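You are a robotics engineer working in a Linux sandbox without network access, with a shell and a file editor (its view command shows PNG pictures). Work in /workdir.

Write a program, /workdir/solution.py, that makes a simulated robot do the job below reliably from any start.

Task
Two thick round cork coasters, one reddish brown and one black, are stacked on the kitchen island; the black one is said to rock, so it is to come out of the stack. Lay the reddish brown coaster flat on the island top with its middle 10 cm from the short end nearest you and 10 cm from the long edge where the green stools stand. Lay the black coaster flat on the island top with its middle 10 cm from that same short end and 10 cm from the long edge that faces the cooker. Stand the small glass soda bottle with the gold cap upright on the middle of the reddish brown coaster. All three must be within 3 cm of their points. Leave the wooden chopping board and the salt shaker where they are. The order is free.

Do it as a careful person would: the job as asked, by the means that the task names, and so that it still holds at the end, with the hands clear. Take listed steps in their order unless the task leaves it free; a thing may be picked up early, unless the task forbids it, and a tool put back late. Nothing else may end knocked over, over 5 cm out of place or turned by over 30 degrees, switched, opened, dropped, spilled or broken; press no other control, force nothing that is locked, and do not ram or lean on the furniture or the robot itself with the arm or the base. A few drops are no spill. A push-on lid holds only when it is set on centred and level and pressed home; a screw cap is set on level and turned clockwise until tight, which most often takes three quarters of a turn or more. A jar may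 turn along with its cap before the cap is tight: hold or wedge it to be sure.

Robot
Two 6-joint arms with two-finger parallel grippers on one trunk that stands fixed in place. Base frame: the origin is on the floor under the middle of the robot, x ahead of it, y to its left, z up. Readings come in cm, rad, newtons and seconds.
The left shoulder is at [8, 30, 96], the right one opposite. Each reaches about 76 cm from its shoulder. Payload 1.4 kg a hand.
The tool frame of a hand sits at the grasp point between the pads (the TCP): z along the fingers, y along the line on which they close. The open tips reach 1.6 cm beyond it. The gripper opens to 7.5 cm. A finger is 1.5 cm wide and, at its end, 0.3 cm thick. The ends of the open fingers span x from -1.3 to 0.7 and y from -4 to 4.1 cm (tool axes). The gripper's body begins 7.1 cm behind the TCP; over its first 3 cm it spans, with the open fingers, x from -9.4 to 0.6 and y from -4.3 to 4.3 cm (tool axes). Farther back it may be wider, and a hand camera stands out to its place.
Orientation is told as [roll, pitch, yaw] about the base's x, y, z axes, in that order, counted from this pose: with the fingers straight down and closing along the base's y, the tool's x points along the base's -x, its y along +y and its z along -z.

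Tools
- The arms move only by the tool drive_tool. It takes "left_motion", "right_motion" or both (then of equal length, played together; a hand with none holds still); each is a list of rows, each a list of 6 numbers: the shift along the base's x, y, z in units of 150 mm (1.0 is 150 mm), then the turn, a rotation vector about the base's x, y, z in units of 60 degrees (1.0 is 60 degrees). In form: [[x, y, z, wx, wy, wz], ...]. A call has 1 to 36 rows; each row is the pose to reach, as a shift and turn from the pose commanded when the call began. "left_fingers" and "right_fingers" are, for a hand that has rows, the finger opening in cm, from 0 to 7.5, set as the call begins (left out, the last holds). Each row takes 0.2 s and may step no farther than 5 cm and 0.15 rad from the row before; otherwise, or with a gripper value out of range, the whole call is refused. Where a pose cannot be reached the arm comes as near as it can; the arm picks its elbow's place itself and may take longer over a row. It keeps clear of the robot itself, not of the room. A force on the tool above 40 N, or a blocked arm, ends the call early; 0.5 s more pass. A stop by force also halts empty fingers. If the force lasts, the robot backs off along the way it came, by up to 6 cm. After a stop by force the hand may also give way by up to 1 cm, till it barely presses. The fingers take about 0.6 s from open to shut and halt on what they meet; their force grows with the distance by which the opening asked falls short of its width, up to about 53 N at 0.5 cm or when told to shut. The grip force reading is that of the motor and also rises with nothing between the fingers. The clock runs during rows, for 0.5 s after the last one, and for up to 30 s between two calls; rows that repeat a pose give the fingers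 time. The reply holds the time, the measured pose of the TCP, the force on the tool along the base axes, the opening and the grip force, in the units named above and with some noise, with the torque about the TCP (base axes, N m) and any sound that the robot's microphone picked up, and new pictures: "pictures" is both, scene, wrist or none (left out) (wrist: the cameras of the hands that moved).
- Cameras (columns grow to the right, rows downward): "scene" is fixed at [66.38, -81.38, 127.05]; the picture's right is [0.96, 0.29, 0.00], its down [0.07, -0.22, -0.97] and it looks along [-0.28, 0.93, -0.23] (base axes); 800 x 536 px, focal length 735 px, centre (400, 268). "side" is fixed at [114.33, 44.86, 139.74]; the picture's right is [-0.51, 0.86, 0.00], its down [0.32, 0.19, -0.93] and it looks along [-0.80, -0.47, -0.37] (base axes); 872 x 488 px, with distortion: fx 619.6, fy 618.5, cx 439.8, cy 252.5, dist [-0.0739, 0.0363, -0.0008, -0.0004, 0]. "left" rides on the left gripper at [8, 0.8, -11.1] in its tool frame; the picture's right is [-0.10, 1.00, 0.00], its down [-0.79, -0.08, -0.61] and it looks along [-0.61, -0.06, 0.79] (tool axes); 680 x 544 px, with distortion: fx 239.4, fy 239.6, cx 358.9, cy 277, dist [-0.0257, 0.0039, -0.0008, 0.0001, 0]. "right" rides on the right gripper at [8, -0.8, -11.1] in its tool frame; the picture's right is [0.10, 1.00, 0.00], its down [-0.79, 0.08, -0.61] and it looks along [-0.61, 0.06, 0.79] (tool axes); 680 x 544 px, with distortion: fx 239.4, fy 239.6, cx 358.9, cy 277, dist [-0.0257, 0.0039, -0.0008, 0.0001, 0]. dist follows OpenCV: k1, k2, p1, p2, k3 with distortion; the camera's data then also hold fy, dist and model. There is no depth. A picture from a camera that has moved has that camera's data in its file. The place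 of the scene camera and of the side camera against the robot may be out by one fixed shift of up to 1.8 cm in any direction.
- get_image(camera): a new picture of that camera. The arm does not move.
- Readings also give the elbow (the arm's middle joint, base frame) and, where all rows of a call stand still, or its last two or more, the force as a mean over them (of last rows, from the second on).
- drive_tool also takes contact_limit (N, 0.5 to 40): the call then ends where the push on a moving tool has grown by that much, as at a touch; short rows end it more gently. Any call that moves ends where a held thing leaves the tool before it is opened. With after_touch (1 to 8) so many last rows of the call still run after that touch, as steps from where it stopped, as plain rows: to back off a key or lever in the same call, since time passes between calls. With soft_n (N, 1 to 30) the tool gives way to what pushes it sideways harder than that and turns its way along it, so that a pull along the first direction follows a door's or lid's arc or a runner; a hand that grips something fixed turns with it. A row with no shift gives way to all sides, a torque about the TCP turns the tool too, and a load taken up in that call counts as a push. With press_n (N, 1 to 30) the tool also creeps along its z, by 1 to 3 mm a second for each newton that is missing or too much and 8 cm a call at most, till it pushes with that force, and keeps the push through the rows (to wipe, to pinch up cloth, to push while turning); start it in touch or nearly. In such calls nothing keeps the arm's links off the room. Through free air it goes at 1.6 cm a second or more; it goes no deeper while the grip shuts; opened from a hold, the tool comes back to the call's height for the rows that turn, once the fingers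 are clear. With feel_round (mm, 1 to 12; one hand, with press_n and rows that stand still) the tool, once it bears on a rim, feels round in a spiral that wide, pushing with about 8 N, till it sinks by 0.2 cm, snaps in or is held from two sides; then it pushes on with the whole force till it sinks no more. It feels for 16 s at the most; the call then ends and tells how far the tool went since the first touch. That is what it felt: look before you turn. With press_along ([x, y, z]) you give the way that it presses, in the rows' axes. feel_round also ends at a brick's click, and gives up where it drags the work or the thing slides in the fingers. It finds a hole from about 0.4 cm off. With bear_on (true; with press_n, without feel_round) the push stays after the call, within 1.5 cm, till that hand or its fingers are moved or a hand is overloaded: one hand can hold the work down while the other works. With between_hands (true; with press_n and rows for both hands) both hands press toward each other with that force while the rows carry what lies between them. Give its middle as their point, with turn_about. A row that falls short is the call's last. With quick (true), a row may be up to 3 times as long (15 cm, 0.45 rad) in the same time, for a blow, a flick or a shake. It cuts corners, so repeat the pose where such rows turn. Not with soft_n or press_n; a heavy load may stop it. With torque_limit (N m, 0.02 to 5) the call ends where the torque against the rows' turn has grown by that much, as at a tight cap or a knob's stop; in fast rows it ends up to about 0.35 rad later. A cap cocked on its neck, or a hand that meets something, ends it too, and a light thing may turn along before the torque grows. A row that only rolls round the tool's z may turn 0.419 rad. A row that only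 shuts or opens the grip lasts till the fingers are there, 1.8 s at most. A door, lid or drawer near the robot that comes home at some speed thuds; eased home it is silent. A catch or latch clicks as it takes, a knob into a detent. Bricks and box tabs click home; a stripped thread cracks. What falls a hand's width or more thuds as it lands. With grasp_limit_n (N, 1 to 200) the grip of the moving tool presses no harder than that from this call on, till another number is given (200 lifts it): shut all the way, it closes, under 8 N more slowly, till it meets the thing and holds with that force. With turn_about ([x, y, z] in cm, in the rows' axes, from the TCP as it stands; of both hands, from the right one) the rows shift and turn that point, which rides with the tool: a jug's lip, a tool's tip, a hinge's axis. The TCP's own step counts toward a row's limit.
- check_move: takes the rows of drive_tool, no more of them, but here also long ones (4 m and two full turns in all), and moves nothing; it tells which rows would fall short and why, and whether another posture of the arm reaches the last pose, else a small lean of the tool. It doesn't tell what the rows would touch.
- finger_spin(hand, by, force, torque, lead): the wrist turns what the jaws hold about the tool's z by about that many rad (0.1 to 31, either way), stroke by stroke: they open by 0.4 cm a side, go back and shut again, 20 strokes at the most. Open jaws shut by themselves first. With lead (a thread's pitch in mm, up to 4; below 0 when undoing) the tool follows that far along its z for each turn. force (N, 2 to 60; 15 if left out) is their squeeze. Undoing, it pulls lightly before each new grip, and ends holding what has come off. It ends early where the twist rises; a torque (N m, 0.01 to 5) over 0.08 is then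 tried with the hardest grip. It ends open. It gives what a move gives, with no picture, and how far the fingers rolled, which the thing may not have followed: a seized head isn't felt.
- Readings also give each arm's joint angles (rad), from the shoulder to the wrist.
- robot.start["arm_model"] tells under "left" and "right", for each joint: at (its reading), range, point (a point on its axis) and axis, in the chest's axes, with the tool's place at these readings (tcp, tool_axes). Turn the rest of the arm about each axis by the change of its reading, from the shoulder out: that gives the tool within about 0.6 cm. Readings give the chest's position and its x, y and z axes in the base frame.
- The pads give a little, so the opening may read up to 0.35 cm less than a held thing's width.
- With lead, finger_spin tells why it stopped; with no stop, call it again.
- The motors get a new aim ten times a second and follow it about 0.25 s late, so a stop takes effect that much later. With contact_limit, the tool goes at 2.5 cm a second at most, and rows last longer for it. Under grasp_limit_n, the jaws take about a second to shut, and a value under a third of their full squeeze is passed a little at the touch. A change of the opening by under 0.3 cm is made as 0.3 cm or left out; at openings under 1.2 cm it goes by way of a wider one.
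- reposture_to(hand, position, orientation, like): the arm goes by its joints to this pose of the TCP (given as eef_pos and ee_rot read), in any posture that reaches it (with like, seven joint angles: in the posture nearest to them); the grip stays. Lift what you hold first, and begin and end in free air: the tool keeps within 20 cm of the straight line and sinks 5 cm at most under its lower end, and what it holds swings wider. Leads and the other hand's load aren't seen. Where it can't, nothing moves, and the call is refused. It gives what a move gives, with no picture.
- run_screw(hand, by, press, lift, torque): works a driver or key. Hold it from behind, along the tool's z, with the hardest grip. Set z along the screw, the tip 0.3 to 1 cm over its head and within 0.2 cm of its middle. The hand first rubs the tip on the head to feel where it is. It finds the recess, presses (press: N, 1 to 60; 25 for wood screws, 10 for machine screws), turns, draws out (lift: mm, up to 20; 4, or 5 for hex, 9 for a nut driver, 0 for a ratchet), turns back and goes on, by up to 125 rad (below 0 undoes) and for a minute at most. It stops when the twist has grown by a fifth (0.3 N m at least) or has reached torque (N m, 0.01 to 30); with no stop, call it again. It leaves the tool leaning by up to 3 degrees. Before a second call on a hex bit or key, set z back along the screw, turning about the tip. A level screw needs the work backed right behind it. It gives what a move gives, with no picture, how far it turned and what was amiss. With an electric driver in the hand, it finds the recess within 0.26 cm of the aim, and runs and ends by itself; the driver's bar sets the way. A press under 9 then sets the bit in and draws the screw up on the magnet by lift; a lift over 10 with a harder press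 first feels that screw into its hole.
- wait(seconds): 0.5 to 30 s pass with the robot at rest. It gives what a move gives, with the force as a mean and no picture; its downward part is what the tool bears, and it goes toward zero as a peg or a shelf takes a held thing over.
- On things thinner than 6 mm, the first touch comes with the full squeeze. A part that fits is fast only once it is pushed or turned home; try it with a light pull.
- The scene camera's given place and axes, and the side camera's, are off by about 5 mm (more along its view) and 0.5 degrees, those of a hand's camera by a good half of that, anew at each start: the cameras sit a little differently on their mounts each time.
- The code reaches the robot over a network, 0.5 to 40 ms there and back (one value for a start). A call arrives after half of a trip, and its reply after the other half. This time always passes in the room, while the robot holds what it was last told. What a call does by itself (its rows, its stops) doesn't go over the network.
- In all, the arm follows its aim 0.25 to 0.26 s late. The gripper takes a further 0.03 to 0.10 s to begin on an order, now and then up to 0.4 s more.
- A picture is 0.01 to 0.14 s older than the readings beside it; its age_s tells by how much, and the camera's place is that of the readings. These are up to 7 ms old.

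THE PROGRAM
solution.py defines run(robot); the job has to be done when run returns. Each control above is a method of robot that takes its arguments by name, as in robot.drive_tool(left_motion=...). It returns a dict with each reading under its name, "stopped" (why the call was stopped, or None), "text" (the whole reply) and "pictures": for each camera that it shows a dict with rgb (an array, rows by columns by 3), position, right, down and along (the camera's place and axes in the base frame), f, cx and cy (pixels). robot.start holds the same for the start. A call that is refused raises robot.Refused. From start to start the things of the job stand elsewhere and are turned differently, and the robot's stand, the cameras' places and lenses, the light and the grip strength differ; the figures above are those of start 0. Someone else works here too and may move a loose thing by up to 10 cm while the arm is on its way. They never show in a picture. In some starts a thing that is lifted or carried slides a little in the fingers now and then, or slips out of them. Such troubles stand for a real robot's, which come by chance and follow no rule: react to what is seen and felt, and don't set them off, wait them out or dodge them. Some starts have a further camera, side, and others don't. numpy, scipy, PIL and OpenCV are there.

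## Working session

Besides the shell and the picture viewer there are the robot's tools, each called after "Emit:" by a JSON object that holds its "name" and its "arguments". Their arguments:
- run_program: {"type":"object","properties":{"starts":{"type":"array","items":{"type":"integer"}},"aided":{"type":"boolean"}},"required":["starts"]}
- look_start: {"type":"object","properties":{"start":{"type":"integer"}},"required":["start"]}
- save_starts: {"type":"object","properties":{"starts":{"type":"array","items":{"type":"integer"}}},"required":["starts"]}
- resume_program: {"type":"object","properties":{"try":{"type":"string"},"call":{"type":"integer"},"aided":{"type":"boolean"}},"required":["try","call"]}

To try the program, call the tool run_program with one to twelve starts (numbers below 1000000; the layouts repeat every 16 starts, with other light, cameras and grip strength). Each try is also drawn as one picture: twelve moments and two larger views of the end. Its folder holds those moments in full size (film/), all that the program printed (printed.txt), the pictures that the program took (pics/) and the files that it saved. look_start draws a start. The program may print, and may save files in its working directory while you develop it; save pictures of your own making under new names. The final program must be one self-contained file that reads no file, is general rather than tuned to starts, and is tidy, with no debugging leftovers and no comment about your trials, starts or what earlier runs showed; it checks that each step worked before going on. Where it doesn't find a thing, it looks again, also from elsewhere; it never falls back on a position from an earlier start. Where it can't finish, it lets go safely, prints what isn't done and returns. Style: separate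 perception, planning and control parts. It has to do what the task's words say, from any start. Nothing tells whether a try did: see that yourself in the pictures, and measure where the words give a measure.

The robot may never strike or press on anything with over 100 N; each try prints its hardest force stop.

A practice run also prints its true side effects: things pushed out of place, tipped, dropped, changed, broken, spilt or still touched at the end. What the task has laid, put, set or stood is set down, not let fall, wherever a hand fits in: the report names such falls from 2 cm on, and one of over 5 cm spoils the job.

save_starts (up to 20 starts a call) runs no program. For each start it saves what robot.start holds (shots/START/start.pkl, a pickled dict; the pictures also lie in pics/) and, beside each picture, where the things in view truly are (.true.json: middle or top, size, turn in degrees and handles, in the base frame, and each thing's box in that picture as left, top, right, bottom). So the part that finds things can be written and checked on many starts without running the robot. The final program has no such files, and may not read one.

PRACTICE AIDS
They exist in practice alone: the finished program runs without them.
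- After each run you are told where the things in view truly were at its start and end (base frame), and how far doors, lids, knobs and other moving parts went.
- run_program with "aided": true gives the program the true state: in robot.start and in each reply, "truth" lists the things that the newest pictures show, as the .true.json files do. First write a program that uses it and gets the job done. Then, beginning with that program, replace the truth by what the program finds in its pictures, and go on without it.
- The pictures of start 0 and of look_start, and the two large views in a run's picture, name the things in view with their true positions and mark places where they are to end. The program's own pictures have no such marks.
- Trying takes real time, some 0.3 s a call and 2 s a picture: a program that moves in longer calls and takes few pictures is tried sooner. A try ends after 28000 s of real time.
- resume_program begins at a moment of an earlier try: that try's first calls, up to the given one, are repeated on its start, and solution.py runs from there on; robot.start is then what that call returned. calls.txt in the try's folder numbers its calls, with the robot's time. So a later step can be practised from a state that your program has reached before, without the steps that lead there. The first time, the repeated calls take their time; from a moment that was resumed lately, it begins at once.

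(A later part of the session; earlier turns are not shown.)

View /workdir/dev/scenes0.jpg

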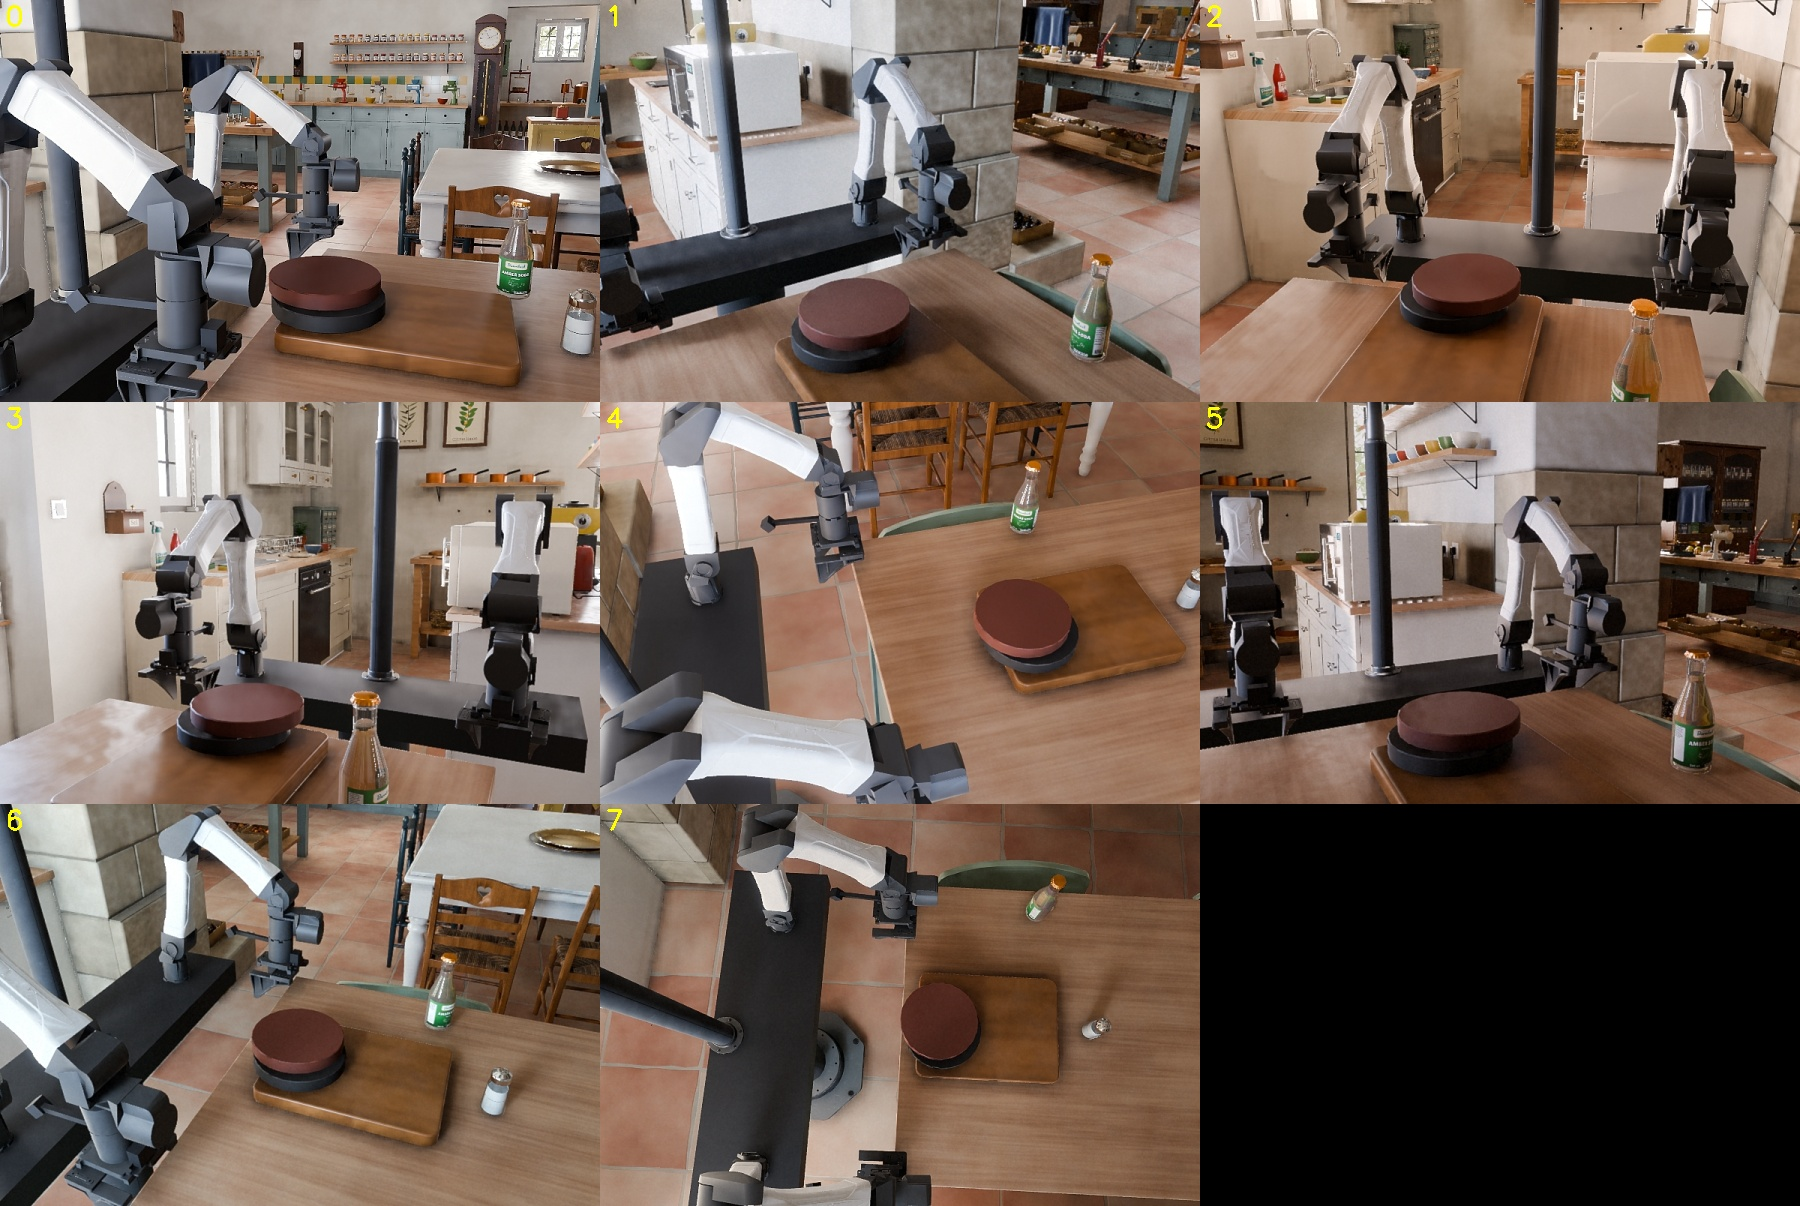

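View /workdir/dev/scenes1.jpg

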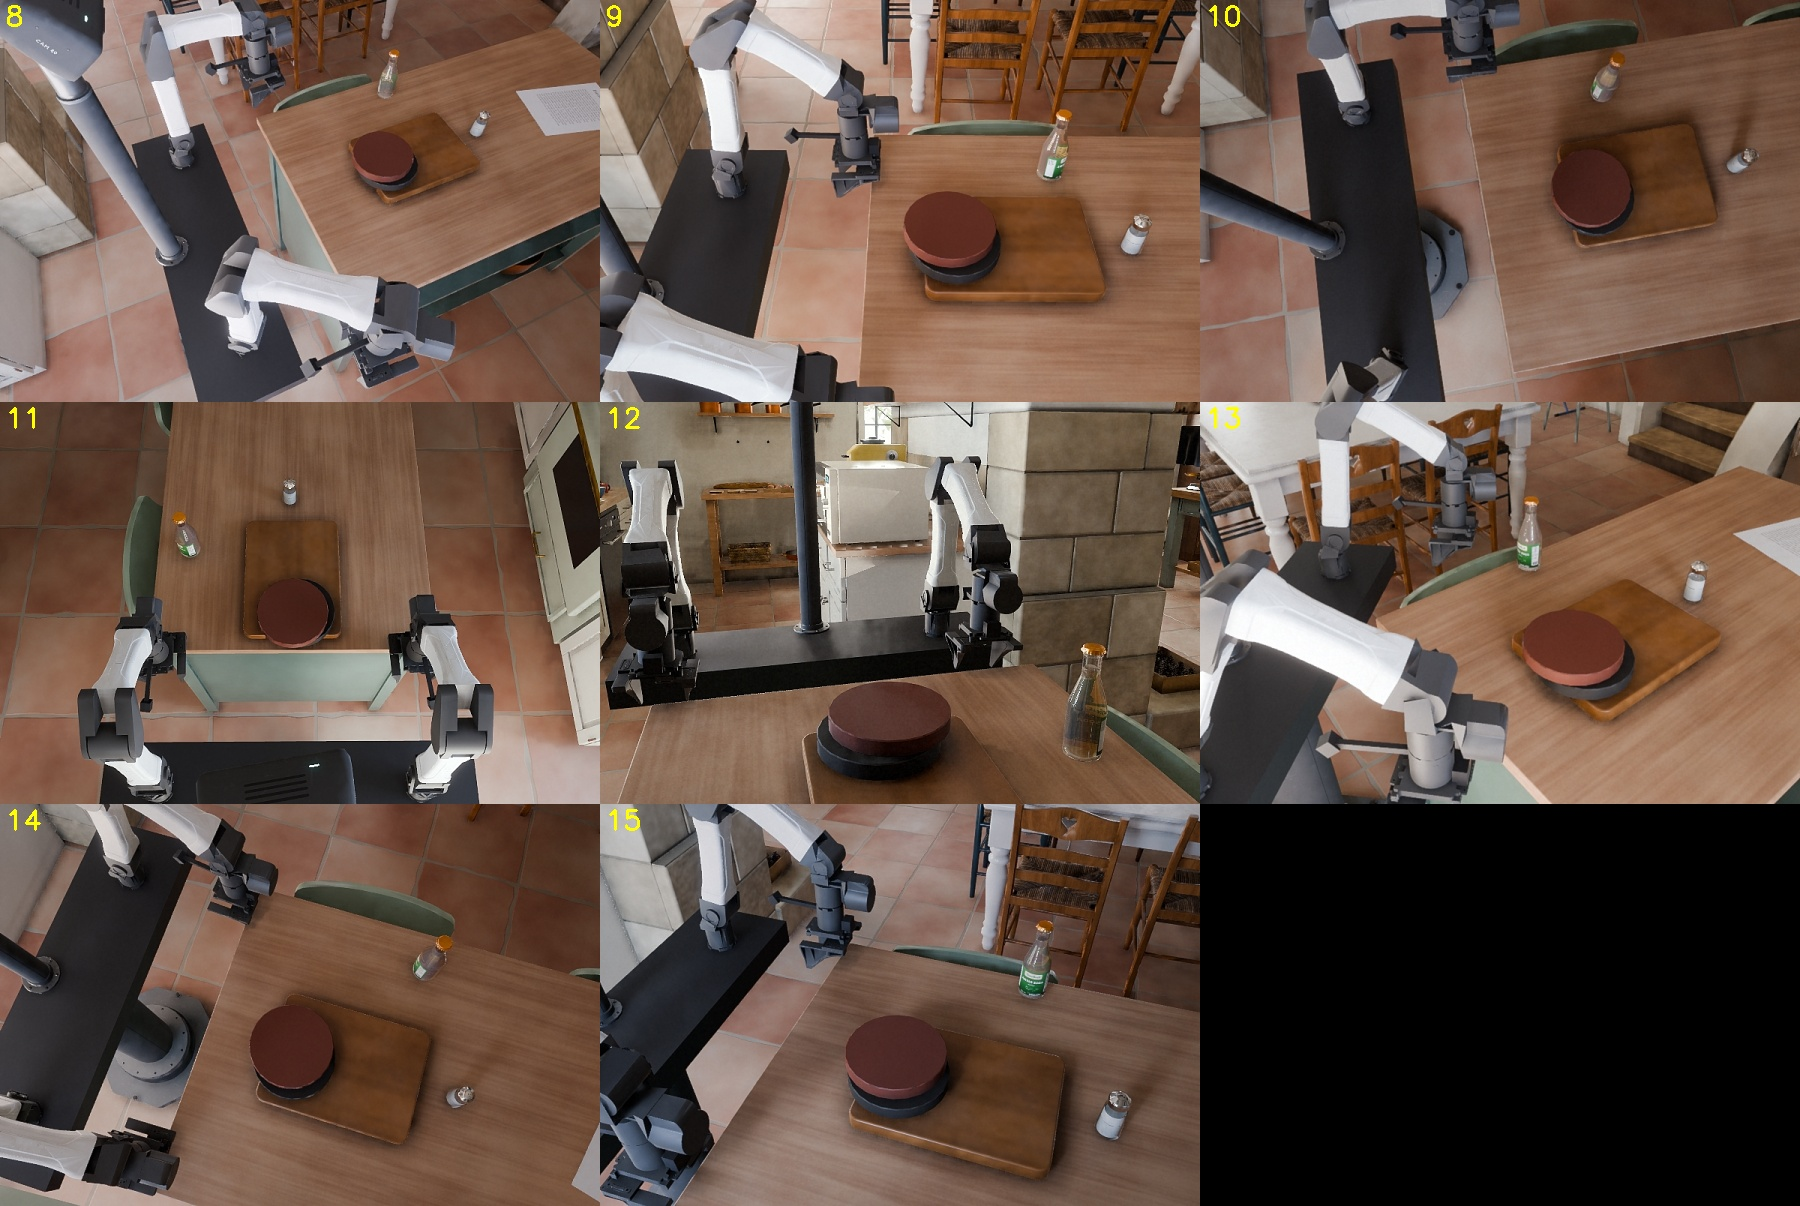

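```bash
cd /workdir; python3 -c "
import cv2,numpy as np
def crop(s,c,x0,y0,x1,y1,k,g=0.6):
    im=cv2.imread(f'shots/{s}/pics/000_{c}.png')[y0:y1,x0:x1]
    im=(255*(im/255.)**g).astype(np.uint8)
    return cv2.resize(im,(500,600),interpolation=cv2.INTER_CUBIC)
a=[crop(0,'scene',330,160,505,370,3),crop(3,'scene',590,240,790,480,3),crop(9,'scene',240,100,415,310,3)]
b=[crop(13,'scene',120,296,320+100,536,3),crop(2,'scene',130,210,305,420,3),crop(12,'scene',430,170,605,380,3)]
cv2.imwrite('dev/grip.jpg',np.vstack([np.hstack(a),np.hstack(b)]))
"
```

```text
(no output)
```

View /workdir/dev/grip.jpg

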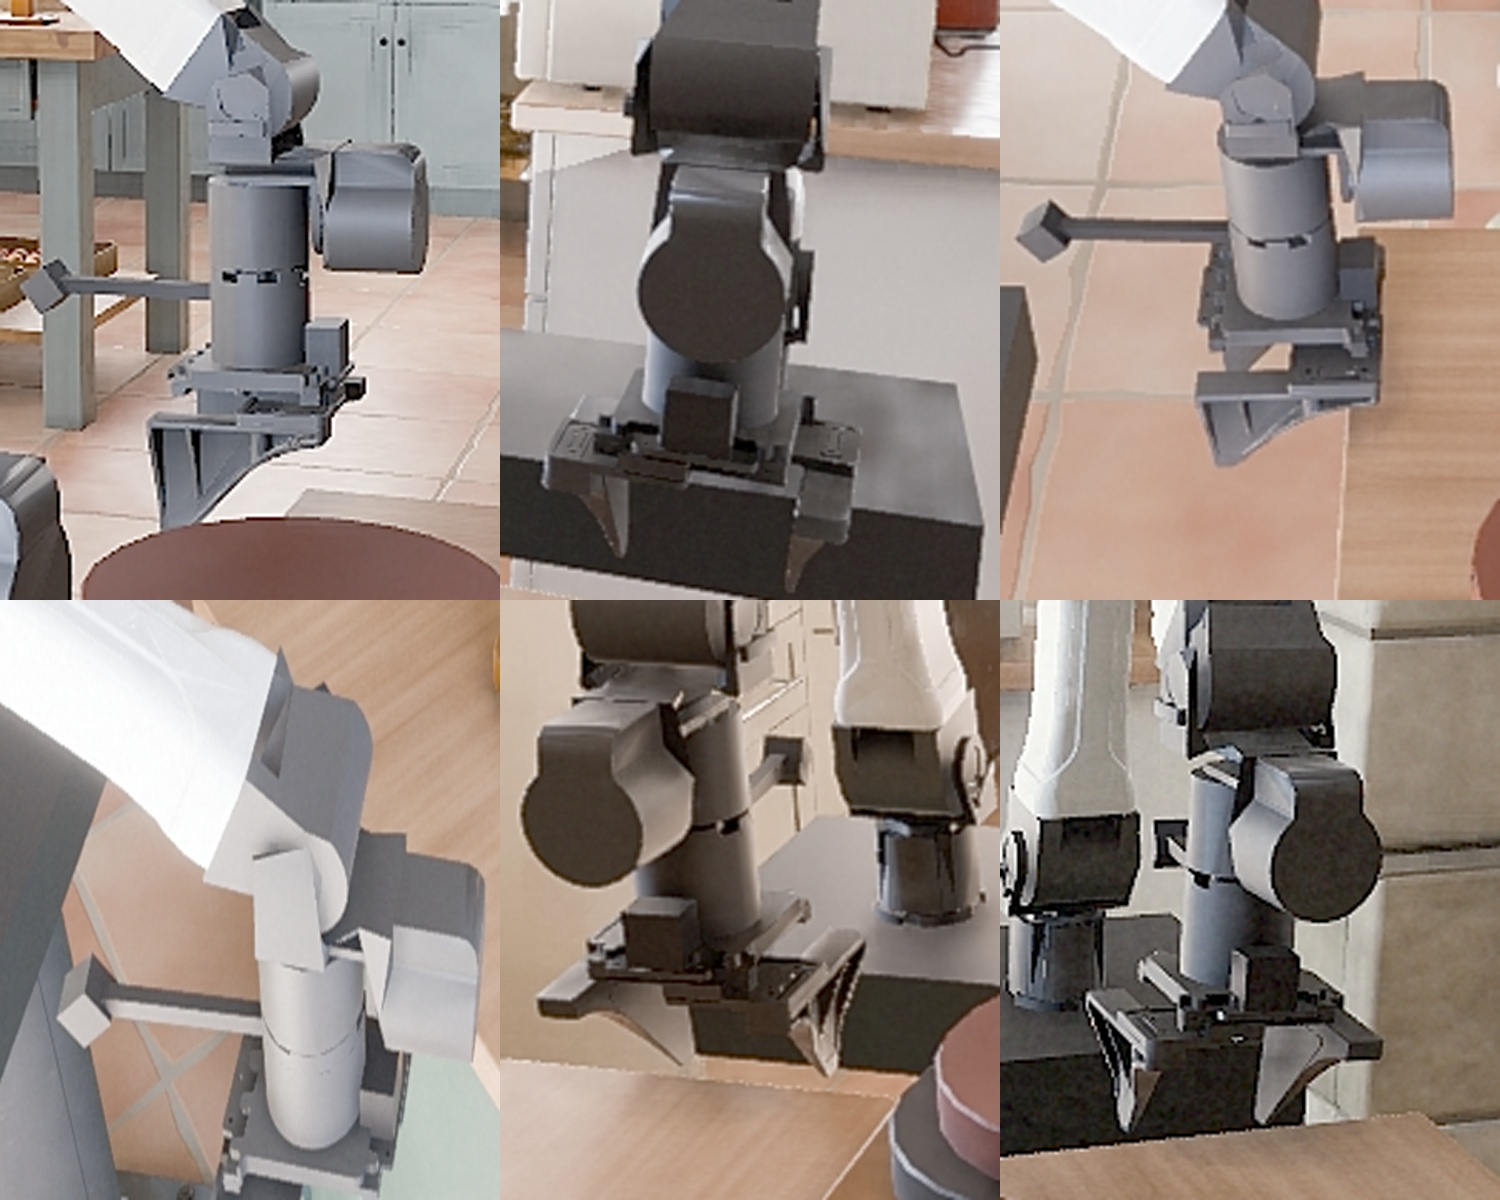

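```bash
cd /workdir
cat > dev/kin.py <<'EOF'
import numpy as np
from scipy.spatial.transform import Rotation as Rot
DOWN=np.diag([-1.,1.,-1.])
def rot(axis,a):
    return Rot.from_rotvec(np.asarray(axis,float)*a).as_matrix()
def rpy2R(r): return Rot.from_euler('xyz',r).as_matrix()@DOWN
def R2rpy(R): return Rot.from_matrix(R@DOWN).as_euler('xyz')
def fk_model(m,q,chest=(0,0,96.)):
    R=np.eye(3);t=np.zeros(3)
    for i in range(7):
        ax=np.array(m['axis'][i],float)
        if np.linalg.norm(ax)<.5: continue
        Ri=rot(ax/np.linalg.norm(ax),q[i]-m['at'][i]);p=np.array(m['point'][i])
        t=t+R@(p-Ri@p);R=R@Ri
    return R@np.array(m['tcp'])+t+chest, R@np.array(m['tool_axes']).T
EOF
python3 -c "
import sys,pickle;sys.path.insert(0,'dev')
from kin import *
np.set_printoptions(precision=3,suppress=True)
for s in (0,8,13):
  d=pickle.load(open(f'shots/{s}/start.pkl','rb'))
  for h in ('left','right'):
    m=d['arm_model'][h]
    print(s,h,m['at'],m['axis'][0],m['axis'][5],m['axis'][6])
    print(fk_model(m,[0,0,0,np.pi/2,0,np.pi/2,0]))
    P=np.array(m['point']);print(np.linalg.norm(P[3]-P[1]),np.linalg.norm(P[4]-P[3]),np.arctan2(np.linalg.norm((P[3]-P[1])[:2]),(P[3]-P[1])[2]),np.arctan2(np.linalg.norm((P[4]-P[3])[:2]),(P[4]-P[3])[2]))
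    T=np.array(m['tool_axes']); print(T@(P[5]-m['tcp']),T@(P[6]-m['tcp']),T@(P[4]-m['tcp']))
    print(np.abs(rpy2R(d[h+'_ee_rot'])-T.T).max())
"

```

```text
0 left [-0.00471, 0.13806, 0.0, 2.0649, 0.93794, 1.57272, -0.00524] [0.0, 0.0, -1.0] [1.0, 0.0047, 0.0008] [-0.0008, -0.0019, 1.0]
(array([ 56.525,  29.999, 124.001]), array([[ 0.,  0.,  1.],
       [-0.,  1., -0.],
       [-1., -0.,  0.]]))
26.400748095461232 25.224944003902163 0.13793358957064328 1.9629304344387637
[ -8.353   0.025 -16.633] [ -4.4    -0.003 -13.097] [ -4.399   0.007 -24.027]
0.0008
0 right [0.00401, 0.13788, 0.0, 2.06577, 0.93253, 1.56451, -0.00367] [0.0, 0.0, 1.0] [-1.0, -0.0041, -0.0055] [0.0055, 0.0063, -1.0]
(array([ 56.524, -29.995, 124.001]), array([[ 0., -0.,  1.],
       [-0.,  1.,  0.],
       [-1., -0.,  0.]]))
26.400753777117803 25.21944884409649 0.1379351398845665 1.9634496896887508
[ -8.351  -0.01  -16.625] [ -4.402  -0.002 -13.097] [ -4.402   0.048 -24.027]
0.00086522995357626
8 left [-0.00122, 0.08447, 0.0, 1.52646, 1.53711, 1.5769, -0.00524] [0.0, 0.0, -1.0] [1.0, 0.0012, -0.0065] [0.0065, -0.0061, 1.0]
(array([ 56.531,  29.995, 123.997]), array([[-0., -0.,  1.],
       [-0.,  1., -0.],
       [-1., -0., -0.]]))
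26.404336765008885 25.222597011410226 0.08455654781714728 1.3708350190366636
[ -8.351   0.025 -16.626] [ -4.404   0.008 -13.1  ] [ -4.402   0.045 -24.03 ]
0.0011001433322966716
8 right [-0.63059, 0.02391, 0.0, 1.58336, 1.52873, 1.57499, -0.6271] [0.0, 0.0, 1.0] [-0.8076, 0.5897, -0.0057] [0.0021, -0.0067, -1.0]
(array([ 56.526, -30.002, 123.999]), array([[ 0.,  0.,  1.],
       [ 0.,  1., -0.],
       [-1.,  0.,  0.]]))
26.39752071691582 25.224936075241096 0.0238711510333984 1.3672120377847448
[ -7.593  -2.314 -16.629] [ -4.397  -0.002 -13.091] [ -4.38   -0.025 -24.022]
0.0004138910983381948
13 left [-0.26878, 0.12601, 0.0, 2.0745, 0.9348, 1.5769, -0.28082] [0.0, 0.0, -1.0] [0.9641, 0.2656, 0.0062] [-0.0043, -0.0076, 1.0]
(array([ 56.53 ,  30.003, 123.997]), array([[-0., -0.,  1.],
       [ 0.,  1.,  0.],
       [-1.,  0., -0.]]))
26.399441281966556 25.219367557494376 0.12604810388790097 1.9604486060452206
[ -8.199   1.096 -16.628] [ -4.396   0.003 -13.102] [ -4.383   0.047 -24.033]
0.00070011316599461
13 right [0.00017, 0.46548, 0.0, 1.62787, 1.03899, 1.56242, -0.00471] [0.0, 0.0, 1.0] [-1.0, -0.0002, -0.0094] [0.0094, 0.0083, -0.9999]
(array([ 56.528, -29.994, 124.003]), array([[ 0.,  0.,  1.],
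       [-0.,  1., -0.],
       [-1., -0.,  0.]]))
26.399066271366493 25.21962132943316 0.4655112089262758 1.8532898609938542
[ -8.346  -0.023 -16.632] [ -4.403  -0.003 -13.109] [ -4.395   0.059 -24.029]
0.0007447633847949154
```

```bash
cd /workdir; cat > dev/base.py <<'EOF'
import numpy as np, pickle, cv2, os, time
from scipy.spatial.transform import Rotation as Rot
np.set_printoptions(precision=2,suppress=True,linewidth=160)
DOWN=np.diag([-1.,1.,-1.])
def rx(a): c,s=np.cos(a),np.sin(a); return np.array([[1,0,0],[0,c,-s],[0,s,c]])
def ry(a): c,s=np.cos(a),np.sin(a); return np.array([[c,0,s],[0,1,0],[-s,0,c]])
def rz(a): c,s=np.cos(a),np.sin(a); return np.array([[c,-s,0],[s,c,0],[0,0,1]])
def rpy2R(r): return Rot.from_euler('xyz',r).as_matrix()@DOWN
def R2rpy(R): return Rot.from_matrix(R@DOWN).as_euler('xyz')
def rv(R): return Rot.from_matrix(R).as_rotvec()
def vr(v): return Rot.from_rotvec(v).as_matrix()
SIGN={'left':-1,'right':1}
BASE={'left':np.array([6,30,96.]),'right':np.array([6,-30,96.])}
L1,L2,L3,BEND=26.4,25.22,7.40,0.2400
TOOL=np.array([4.4,0,16.63])
LO=np.array([-2.583,-1.536,0.035,-1.536,0.035,-2.059]);HI=np.array([3.019,2.059,3.054,1.536,3.107,2.059])
def fk(h,q,full=False):
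    s=SIGN[h];Z=rz(s*q[0]);d=lambda a:Z@np.array([np.sin(a),0,np.cos(a)])
    S=BASE[h]+2*Z[:,0];E=S+L1*d(q[1]);J=E+L2*d(q[1]+q[2]-BEND);ph=q[1]+q[2]+q[3];W=J+L3*d(ph)
    R=Z@ry(ph)@rx(s*(q[4]-np.pi/2))@rz(s*q[5])
    if full: return W+R@TOOL,R,(S,E,J,W)
    return W+R@TOOL,R
def ik(h,p,R):
    s=SIGN[h];W=np.asarray(p)-R@TOOL-BASE[h];psi=np.arctan2(W[1],W[0]);M=rz(-psi)@R
    a=-np.arcsin(np.clip(M[1,2],-1,1));ph=np.arctan2(M[0,2],M[2,2]);b=np.arctan2(M[1,0],M[1,1])
    if ph<-np.pi/2: ph+=2*np.pi
    r=np.hypot(W[0],W[1])-2-L3*np.sin(ph);z=W[2]-L3*np.cos(ph);D=np.hypot(r,z)
    c=(D*D-L1*L1-L2*L2)/(2*L1*L2)
    if abs(c)>1: return None
    e=np.arccos(c);q1=np.arctan2(r,z)-np.arctan2(L2*np.sin(e),L1+L2*np.cos(e))
    return np.array([s*psi,q1,e+BEND,ph-q1-e-BEND,s*a+np.pi/2,s*b])
def margin(q): return -9 if q is None else min((q-LO).min(),(HI-q).min())
def aim(az,dip,roll):
    """fingers point along azimuth az, dip below horizontal; roll 0 = camera under (deg)"""
    return rz(np.radians(az))@ry(np.radians(90+dip))@rz(np.radians(roll))
def q6(j): return np.array([j[0],j[1],j[3],j[4],j[5],j[6]])
LOG=[]
class Arm:
    def __init__(s,robot,h):
        s.r=robot;s.h=h;s.read(robot.start);s.cp,s.cR=s.p.copy(),s.R.copy()
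    def read(s,o):
        h=s.h;s.o=o;s.p=np.array(o[h+'_eef_pos']);s.R=rpy2R(o[h+'_ee_rot']);s.q=q6(o[h+'_joint angles']);s.f=np.array(o[h+'_wrist_force']);s.w=o[h+'_width']
    def rows(s,poses): return [list(map(float,np.r_[(p-s.cp)/15,rv(R@s.cR.T)/(np.pi/3)])) for p,R in poses]
    def play(s,poses,fingers=None,tag='',**kw):
        pic=kw.pop('pictures',None)
        for i in range(0,len(poses),36):
            ch=poses[i:i+36];a={s.h+'_motion':s.rows(ch)}
            if fingers is not None: a[s.h+'_fingers']=fingers
            if pic and i+36>=len(poses): a['pictures']=pic
            o=s.r.drive_tool(**a,**kw);s.read(o);s.cp,s.cR=ch[-1]
            s.show(tag)
            if o['stopped']:
                print('   TEXT',o['text'].split('\n')[0:3],o['stopped']);s.cp,s.cR=s.p.copy(),s.R.copy();break
        return o
    def show(s,tag):
        extra=[l for l in s.o['text'].split('\n') if not l.startswith(('left_','right_','t:','chest'))]
        print(f"{tag} t={s.o['t']:.1f} {s.h} p={s.p} err={s.p-s.cp} rerr={np.degrees(rv(s.R@s.cR.T))} f={s.f} tq={s.o[s.h+'_ft_torque']} w={s.w} g={s.o[s.h+'_grip_force']} q={s.q}",extra or '')
        LOG.append(dict(tag=tag,h=s.h,cp=s.cp,cR=s.cR,o=s.o))
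    def line(s,p,R=None,step=3.,ang=.12,hold=0,**kw):
        R=s.cR if R is None else R;p=np.array(p,float);v=rv(R@s.cR.T)
        n=int(max(1,np.ceil(np.linalg.norm(p-s.cp)/step),np.ceil(np.linalg.norm(v)/ang)))
        return s.play([(s.cp+(p-s.cp)*k/n,vr(v*k/n)@s.cR) for k in range(1,n+1)]+[(p,R)]*hold,**kw)
    def jpath(s,p,R):
        q0=np.clip(ik(s.h,s.cp,s.cR),LO,HI);q1=ik(s.h,p,R)
        assert margin(q1)>0,(p,q1)
        n=2
        while True:
            P=[(s.cp,s.cR)]+[fk(s.h,q0+(q1-q0)*k/n) for k in range(1,n+1)]
            if all(np.linalg.norm(a[0]-b[0])<4 and np.linalg.norm(rv(a[1]@b[1].T))<.14 for a,b in zip(P,P[1:])): return P[1:]
            n+=1
    def joint(s,p,R,hold=1,**kw):
        P=s.jpath(np.array(p,float),R);return s.play(P+[P[-1]]*hold,**kw)
    def grip(s,w,n=5,**kw): return s.play([(s.cp,s.cR)]*n,fingers=w,**kw)
def save(): pickle.dump(LOG,open('log.pkl','wb'))
EOF
cat > dev/x1.py <<'EOF'
def run(robot):
    print(os.getcwd(),os.listdir('.'),os.path.exists('/workdir/dev'),[m for m in dir(robot) if m[0]!='_'])
    L=Arm(robot,'left');R=Arm(robot,'right')
    try:
        L.line([30.6,30,102],tag='up',hold=2,pictures='wrist')
        R.line([30.6,-30,102],tag='up',hold=2,pictures='wrist')
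        for p,a in [([36,25,118],(-20,55,0)),([42,15,118],(-30,50,-60)),([42,15,118],(-30,50,60)),([40,12,115],(-40,30,90)),([40,12,115],(-40,30,-90)),([36,4,106],(-42,10,-90)),([36,4,106],(-42,10,90)),([40,25,112],(-10,20,0))]:
            if margin(ik('left',p,aim(*a)))<=0: print('skip',p,a,ik('left',p,aim(*a)));continue
            L.joint(p,aim(*a),tag=str((p,a)),pictures='both')
        rows=L.rows([(np.array([30,24,91.5]),aim(-20,0,90))])
        print(robot.check_move(left_motion=rows))
        for p,a in [([36,-25,118],(20,55,0)),([42,-15,118],(30,50,-60)),([42,-15,118],(30,50,60)),([36,-12,106],(20,10,-90)),([36,-12,106],(20,10,90))]:
            if margin(ik('right',p,aim(*a)))<=0: print('skip',p,a,ik('right',p,aim(*a)));continue
            R.joint(p,aim(*a),tag=str((p,a)),pictures='both')
    finally: save()
EOF
cat dev/base.py dev/x1.py > solution.py
python3 -c "
import sys,pickle;sys.path.insert(0,'dev')
from base import *
for s in (0,8,13):
  d=pickle.load(open(f'shots/{s}/start.pkl','rb'))
  for h in ('left','right'):
    q=q6(d[h+'_joint angles']);p,R=fk(h,q);print(p-d[h+'_eef_pos'],np.abs(R-rpy2R(d[h+'_ee_rot'])).max(),np.abs(ik(h,p,R)-q).max())
for p,a in [([36,25,118],(-20,55,0)),([42,15,118],(-30,50,-60)),([42,15,118],(-30,50,60)),([40,12,115],(-40,30,90)),([40,12,115],(-40,30,-90)),([36,4,106],(-42,10,-90)),([36,4,106],(-42,10,90)),([40,25,112],(-10,20,0))]: print(p,a,ik('left',p,aim(*a)))
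"
```

```text
[ 0.    0.02 -0.01] 0.0015816147111436102 4.440892098500626e-16
[0.   0.01 0.  ] 0.0010000078770474674 1.1102230246251565e-16
[-0.03  0.04 -0.  ] 0.002166430327014658 6.661338147750939e-16
[ 0.02  0.04 -0.  ] 0.0011243865011985356 4.440892098500626e-16
[-0.03  0.03 -0.02] 0.0014794066262484072 8.881784197001252e-16
[ 0.03 -0.01 -0.02] 0.0006377330541045712 4.440892098500626e-16
[36, 25, 118] (-20, 55, 0) [ 0.12  0.02  1.    1.52  1.44 -0.19]
[42, 15, 118] (-30, 50, -60) [0.23 0.18 0.94 1.34 1.39 0.82]
[42, 15, 118] (-30, 50, 60) [ 0.48  0.12  1.02  1.3   1.54 -1.08]
[40, 12, 115] (-40, 30, 90) [ 0.54 -0.36  1.92  0.54  1.44 -1.65]
[40, 12, 115] (-40, 30, -90) [ 0.21 -0.24  1.83  0.57  1.15  1.31]
[36, 4, 106] (-42, 10, -90) [ 0.52 -0.31  2.57 -0.51  1.36  1.53]
[36, 4, 106] (-42, 10, 90) [ 0.89 -0.33  2.58 -0.51  1.72 -1.54]
[40, 25, 112] (-10, 20, 0) [ 0.13 -0.53  2.12  0.33  1.53 -0.02]
```

Emit:
{"name": "run_program", "arguments": {"starts": [0], "aided": true}}

```text
start 0: the program ran to its end; ended at 49 s after 16 calls; force stops 0; side effects: none; picture: runs/002_start0/film.png
truly, at the start (base frame, cm): cork trivet middle [46.0, -5.7, 96.4], turned -180.0 degrees; island top top [101.0, -5.5, 90.0], turned 0.0 degrees; cork trivet middle [47.0, -7.4, 94.0], turned -180.0 degrees; amber soda bottle middle [74.5, 13.6, 98.2], turned -2.0 degrees; chopping board middle [57.5, -5.7, 91.4], turned 180.0 degrees; right stool seat middle [65.9, 20.8, 74.7], slid to 13.5 (shut 0.0, open 14.0)
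truly, at the end (base frame, cm): cork trivet middle [46.0, -5.7, 96.4], turned -180.0 degrees; island top top [101.0, -5.5, 90.0], turned 0.0 degrees; cork trivet middle [47.0, -7.4, 94.0], turned -180.0 degrees; amber soda bottle middle [74.5, 13.6, 98.2], turned -2.0 degrees; chopping board middle [57.5, -5.7, 91.4], turned 180.0 degrees
truly, parts that move: right stool seat slides from 0 (shut) to 140 (open) mm: 135 at the start, 135 to 135 on the way, 135 at the end
2] ["left joints allow a turn about the tool's z of: [2.094, -2.094]"]
{'stopped': None, 'text': 'left hand would fall short: row 1 (row 1: joint 3 at its end (1 is at the shoulder); short by 8.5 cm and 0.611 rad; no clear posture reaches the last pose from here)', 'left hand would fall short': 'row 1 (row 1: joint 3 at its end (1 is at the shoulder); short by 8.5 cm and 0.611 rad; no clear posture reaches the last pose from here)', 'truth': [{'name': 'cork trivet', 'centre': [46.0, -5.7, 96.4], 'size': [17.0, 17.0, 2.4], 'yaw': -180.0, 'tilt': 0, 'foot_top_z': [95.2, 97.6]}, {'name': 'island top', 'top': [101.0, -5.5, 90.0], 'size': [122.0, 66.0], 'yaw': 0.0}, {'name': 'cork trivet', 'centre': [47.0, -7.4, 94.0], 'size': [17.0, 17.0, 2.4], 'yaw': -180.0, 'tilt': 0, 'foot_top_z': [92.8, 95.2]}, {'name': 'amber soda bottle', 'centre': [74.5, 13.6, 98.2], 'size': [5.4, 5.4, 16.5], 'yaw': -2.0, 'tilt': 0, 'foot_top_z': [90.0, 106.5]}, {'name': 'chopping board', 'centre': [57.5, -5.7, 91.4], 'size': [32.0, 24.0, 2.8], 'yaw': 180.0, 'tilt': 0, 'foot_top_z': [90.0, 92.8]}], 'pictures': {}}
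([36, -25, 118], (20, 55, 0)) t=31.8 right p=[ 36.16 -25.05 117.71] err=[ 0.16 -0.05 -0.29] rerr=[-0.35  0.41 -0.65] f=[ 1.1  0.3 -1.3] tq=[-0.06, -0.03, -0.08] w=7.51 g=0.2 q=[ 0.12  0.03  1.01  1.51  1.45 -0.18] ["right joints allow a turn about the tool's z of: [2.269, -1.92]"]
([42, -15, 118], (30, 50, -60)) t=34.4 right p=[ 41.67 -15.16 118.3 ] err=[-0.33 -0.16  0.3 ] rerr=[ 0.48 -0.25 -0.28] f=[ 0.2 -0.8  0.8] tq=[0.04, 0.06, 0.02] w=7.51 g=0.1 q=[ 0.48  0.1   1.03  1.3   1.54 -1.07] ["right joints allow a turn about the tool's z of: [3.316, -0.873]"]
([42, -15, 118], (30, 50, 60)) t=38.2 right p=[ 41.88 -15.01 118.13] err=[-0.12 -0.01  0.13] rerr=[-0.39 -0.41  0.53] f=[-0.3 -0.1 -1.3] tq=[-0.02, -0.05, 0.05] w=7.51 g=0.0 q=[0.24 0.18 0.94 1.34 1.39 0.81] ["right joints allow a turn about the tool's z of: [1.222, -2.967]"]
([36, -12, 106], (20, 10, -90)) t=43.3 right p=[ 36.08 -11.85 105.94] err=[ 0.08  0.15 -0.06] rerr=[-0.1   0.28  0.01] f=[3.1 1.7 0.6] tq=[-0.02, 0.08, 0.01] w=7.51 g=0.0 q=[ 0.9  -0.45  2.64 -0.41  2.11 -1.46] ["right joints allow a turn about the tool's z of: [3.491, -0.524]"]
([36, -12, 106], (20, 10, 90)) t=48.7 right p=[ 36.08 -11.88 106.09] err=[0.08 0.12 0.09] rerr=[-0.24 -0.19 -0.07] f=[0.5 2.3 1. ] tq=[-0.05, -0.03, -0.05] w=7.51 g=0.1 q=[ 0.48 -0.61  2.72 -0.36  1.7   1.59] ["right joints allow a turn about the tool's z of: [0.349, -3.665]"]
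```

```bash
cd /workdir; ls runs/002_start0 runs/002_start0/pics | head -70; head -c 3500 runs/002_start0/printed.txt; cat runs/002_start0/calls.txt | cut -c1-200
```

```text
runs/002_start0:
calls.txt
film
film.png
log.pkl
pics
printed.txt
solution.py

runs/002_start0/pics:
000_left.json
000_left.png
000_right.json
000_right.png
000_scene.json
000_scene.png
000_side.json
000_side.png
001_left.json
001_left.png
002_right.json
002_right.png
003_left.json
003_left.png
003_scene.json
003_scene.png
004_left.json
004_left.png
004_scene.json
004_scene.png
005_left.json
005_left.png
005_scene.json
005_scene.png
006_left.json
006_left.png
006_scene.json
006_scene.png
007_left.json
007_left.png
007_scene.json
007_scene.png
008_left.json
008_left.png
008_scene.json
008_scene.png
009_left.json
009_left.png
009_scene.json
009_scene.png
010_left.json
010_left.png
010_scene.json
010_scene.png
012_right.json
012_right.png
012_scene.json
012_scene.png
013_right.json
013_right.png
013_scene.json
013_scene.png
014_right.json
014_right.png
014_scene.json
014_scene.png
015_right.json
015_right.png
015_scene.json
015_scene.png
/workdir/runs/002_start0 ['.link', 'solution.py', 'printed.txt', 'pics'] True ['Refused', 'start']
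up t=2.0 left p=[ 30.6   30.11 101.87] err=[ 0.    0.11 -0.13] rerr=[-0.    0.11 -0.  ] f=[-1.8  0.5 -1.7] tq=[0.01, 0.0, -0.02] w=7.51 g=0.1 q=[-0.    0.08  1.59  1.47  1.57 -0.  ] ["left joints allow a turn about the tool's z of: [2.094, -2.094]"]
up t=3.9 right p=[ 30.62 -29.9  101.85] err=[ 0.02  0.1  -0.15] rerr=[-0.    0.06  0.11] f=[-1.1  0.2 -1. ] tq=[0.01, -0.04, 0.01] w=7.51 g=0.1 q=[ 0.    0.07  1.59  1.47  1.56 -0.01] ["right joints allow a turn about the tool's z of: [2.094, -2.094]"]
([36, 25, 118], (-20, 55, 0)) t=5.9 left p=[ 36.21  25.14 117.53] err=[ 0.21  0.14 -0.47] rerr=[0.04 0.53 0.54] f=[ 1.9 -0.6  1.7] tq=[0.03, 0.02, 0.1] w=7.51 g=0.1 q=[ 0.12  0.02  1.02  1.51  1.44 -0.18] ["left joints allow a turn about the tool's z of: [1.92, -2.269]"]
([42, 15, 118], (-30, 50, -60)) t=8.2 left p=[ 41.93  15.24 118.05] err=[-0.07  0.24  0.05] rerr=[0.49 0.02 0.26] f=[2.6 0.2 4.2] tq=[0.06, 0.11, -0.06] w=7.51 g=0.0 q=[0.23 0.18 0.94 1.35 1.39 0.82] ["left joints allow a turn about the tool's z of: [2.967, -1.222]"]
([42, 15, 118], (-30, 50, 60)) t=12.0 left p=[ 42.05  15.06 117.88] err=[ 0.05  0.06 -0.12] rerr=[-0.23  0.48  0.19] f=[ 0.8 -1.2  0. ] tq=[-0.06, 0.04, 0.06] w=7.51 g=0.0 q=[ 0.48  0.12  1.02  1.31  1.54 -1.07] ["left joints allow a turn about the tool's z of: [0.873, -3.316]"]
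([40, 12, 115], (-40, 30, 90)) t=14.0 left p=[ 40.13  12.18 114.88] err=[ 0.13  0.18 -0.12] rerr=[0.04 0.5  0.63] f=[ 4.8 -1.9  3.8] tq=[0.01, 0.04, 0.03] w=7.51 g=0.0 q=[ 0.54 -0.35  1.91  0.55  1.44 -1.64] ["left joints allow a turn about the tool's z of: [0.349, -3.84]"]
([40, 12, 115], (-40, 30, -90)) t=19.4 left p=[ 40.01  12.08 114.93] err=[ 0.01  0.08 -0.07] rerr=[ 0.4  -0.32 -0.1 ] f=[-2.8 -0.6 -3.3] tq=[0.02, -0.13, -0.02] w=7.51 g=0.1 q=[ 0.2  -0.25  1.83  0.57  1.15  1.3 ] ["left joints allow a turn about the tool's z of: [3.491, -0.698]"]
([36, 4, 106], (-42, 10, -90)) t=20.9 left p=[ 36.18   3.88 106.02] err=[ 0.18 -0.12  0.02] rerr=[0.27 0.39 0.01] f=[1.9 1.2 0.8] tq=[0.02, 0.08, -0.03] w=7.51 g=0.0 q=[ 0.52 -0.3   2.56 -0.49  1.36  1.53] ["left joints allow a turn about the tool's z of: [3.491, -0.524]"]
([36, 4, 106], (-42, 10, 90)) t=26.3 left p=[ 36.09   4.02 106.02] err=[0.09 0.02 0.02] rerr=[-0.04  0.21  0.1 ] f=[1.2 0.  1. ] tq=[0.03, 0.05, -0.03] w=7.51 g=0.0 q=[ 0.89 -0.33  2.58 -0.5   1.72 -1.54] ["left joints allow a turn about the tool's z of: [0.349, -3.665]"]
([40, 25, 112], (-10, 20, 0)) t=29.8 left p=[ 40.05  24.99 111.52] err=[ 0.05 -0.01 -0.48] rerr=[ 0.35  0.04 -0.09] f=[-0.3 -1.4 -1.5] tq=[0.04, -0.05, 0.01] w=7.51 g=0.0 q=[ 0.13 -0.53  2.13  0.32  1.53 -0.02] ["left joints allow a turn about the tool's z of: [2.094, -2.094]"]
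{'stopped': None, 'text': 'left hand would fall short: row 1 (row 1: joint 3 at its end (1 is at the shoulder); short by 8.5 cm and 0.611 rad; no clear posture reaches the last pose from here)', 'left hand would fall short': 'row 1 (row 1: joint 3 at its end (1 is at the shoulder); short by 8.5 cm and 0.611 rad; no clear posture reaches the last pose from here)', 'truth': [{'name': 'cork trivet', 'centre': [46.0, -5.7, 96.4], 'size': [17.0, 17.0, 2.4], 'yaw': -180.0, 'tilt': 0, 'foot_top_z': [95.2, 97.6]}, {'name': 'island top', 'top': [101.0, -5.5, 90.0], 'size': [122.0, 66.0], 'yaw': 0.0}, {'name': 'cork trivet', 'centre': [47.0, -7.4, 94.0], 'size': [17.0, 17.0, 2.4], 'yaw': -180.0, 1 2.0 s drive_tool
2 3.9 s drive_tool
3 5.9 s drive_tool
4 8.2 s drive_tool
5 12.0 s drive_tool
6 14.0 s drive_tool
7 19.4 s drive_tool
8 20.9 s drive_tool
9 26.3 s drive_tool
10 29.8 s drive_tool
11 29.9 s check_move
12 31.8 s drive_tool
13 34.4 s drive_tool
14 38.2 s drive_tool
15 43.3 s drive_tool
16 48.7 s drive_tool
```

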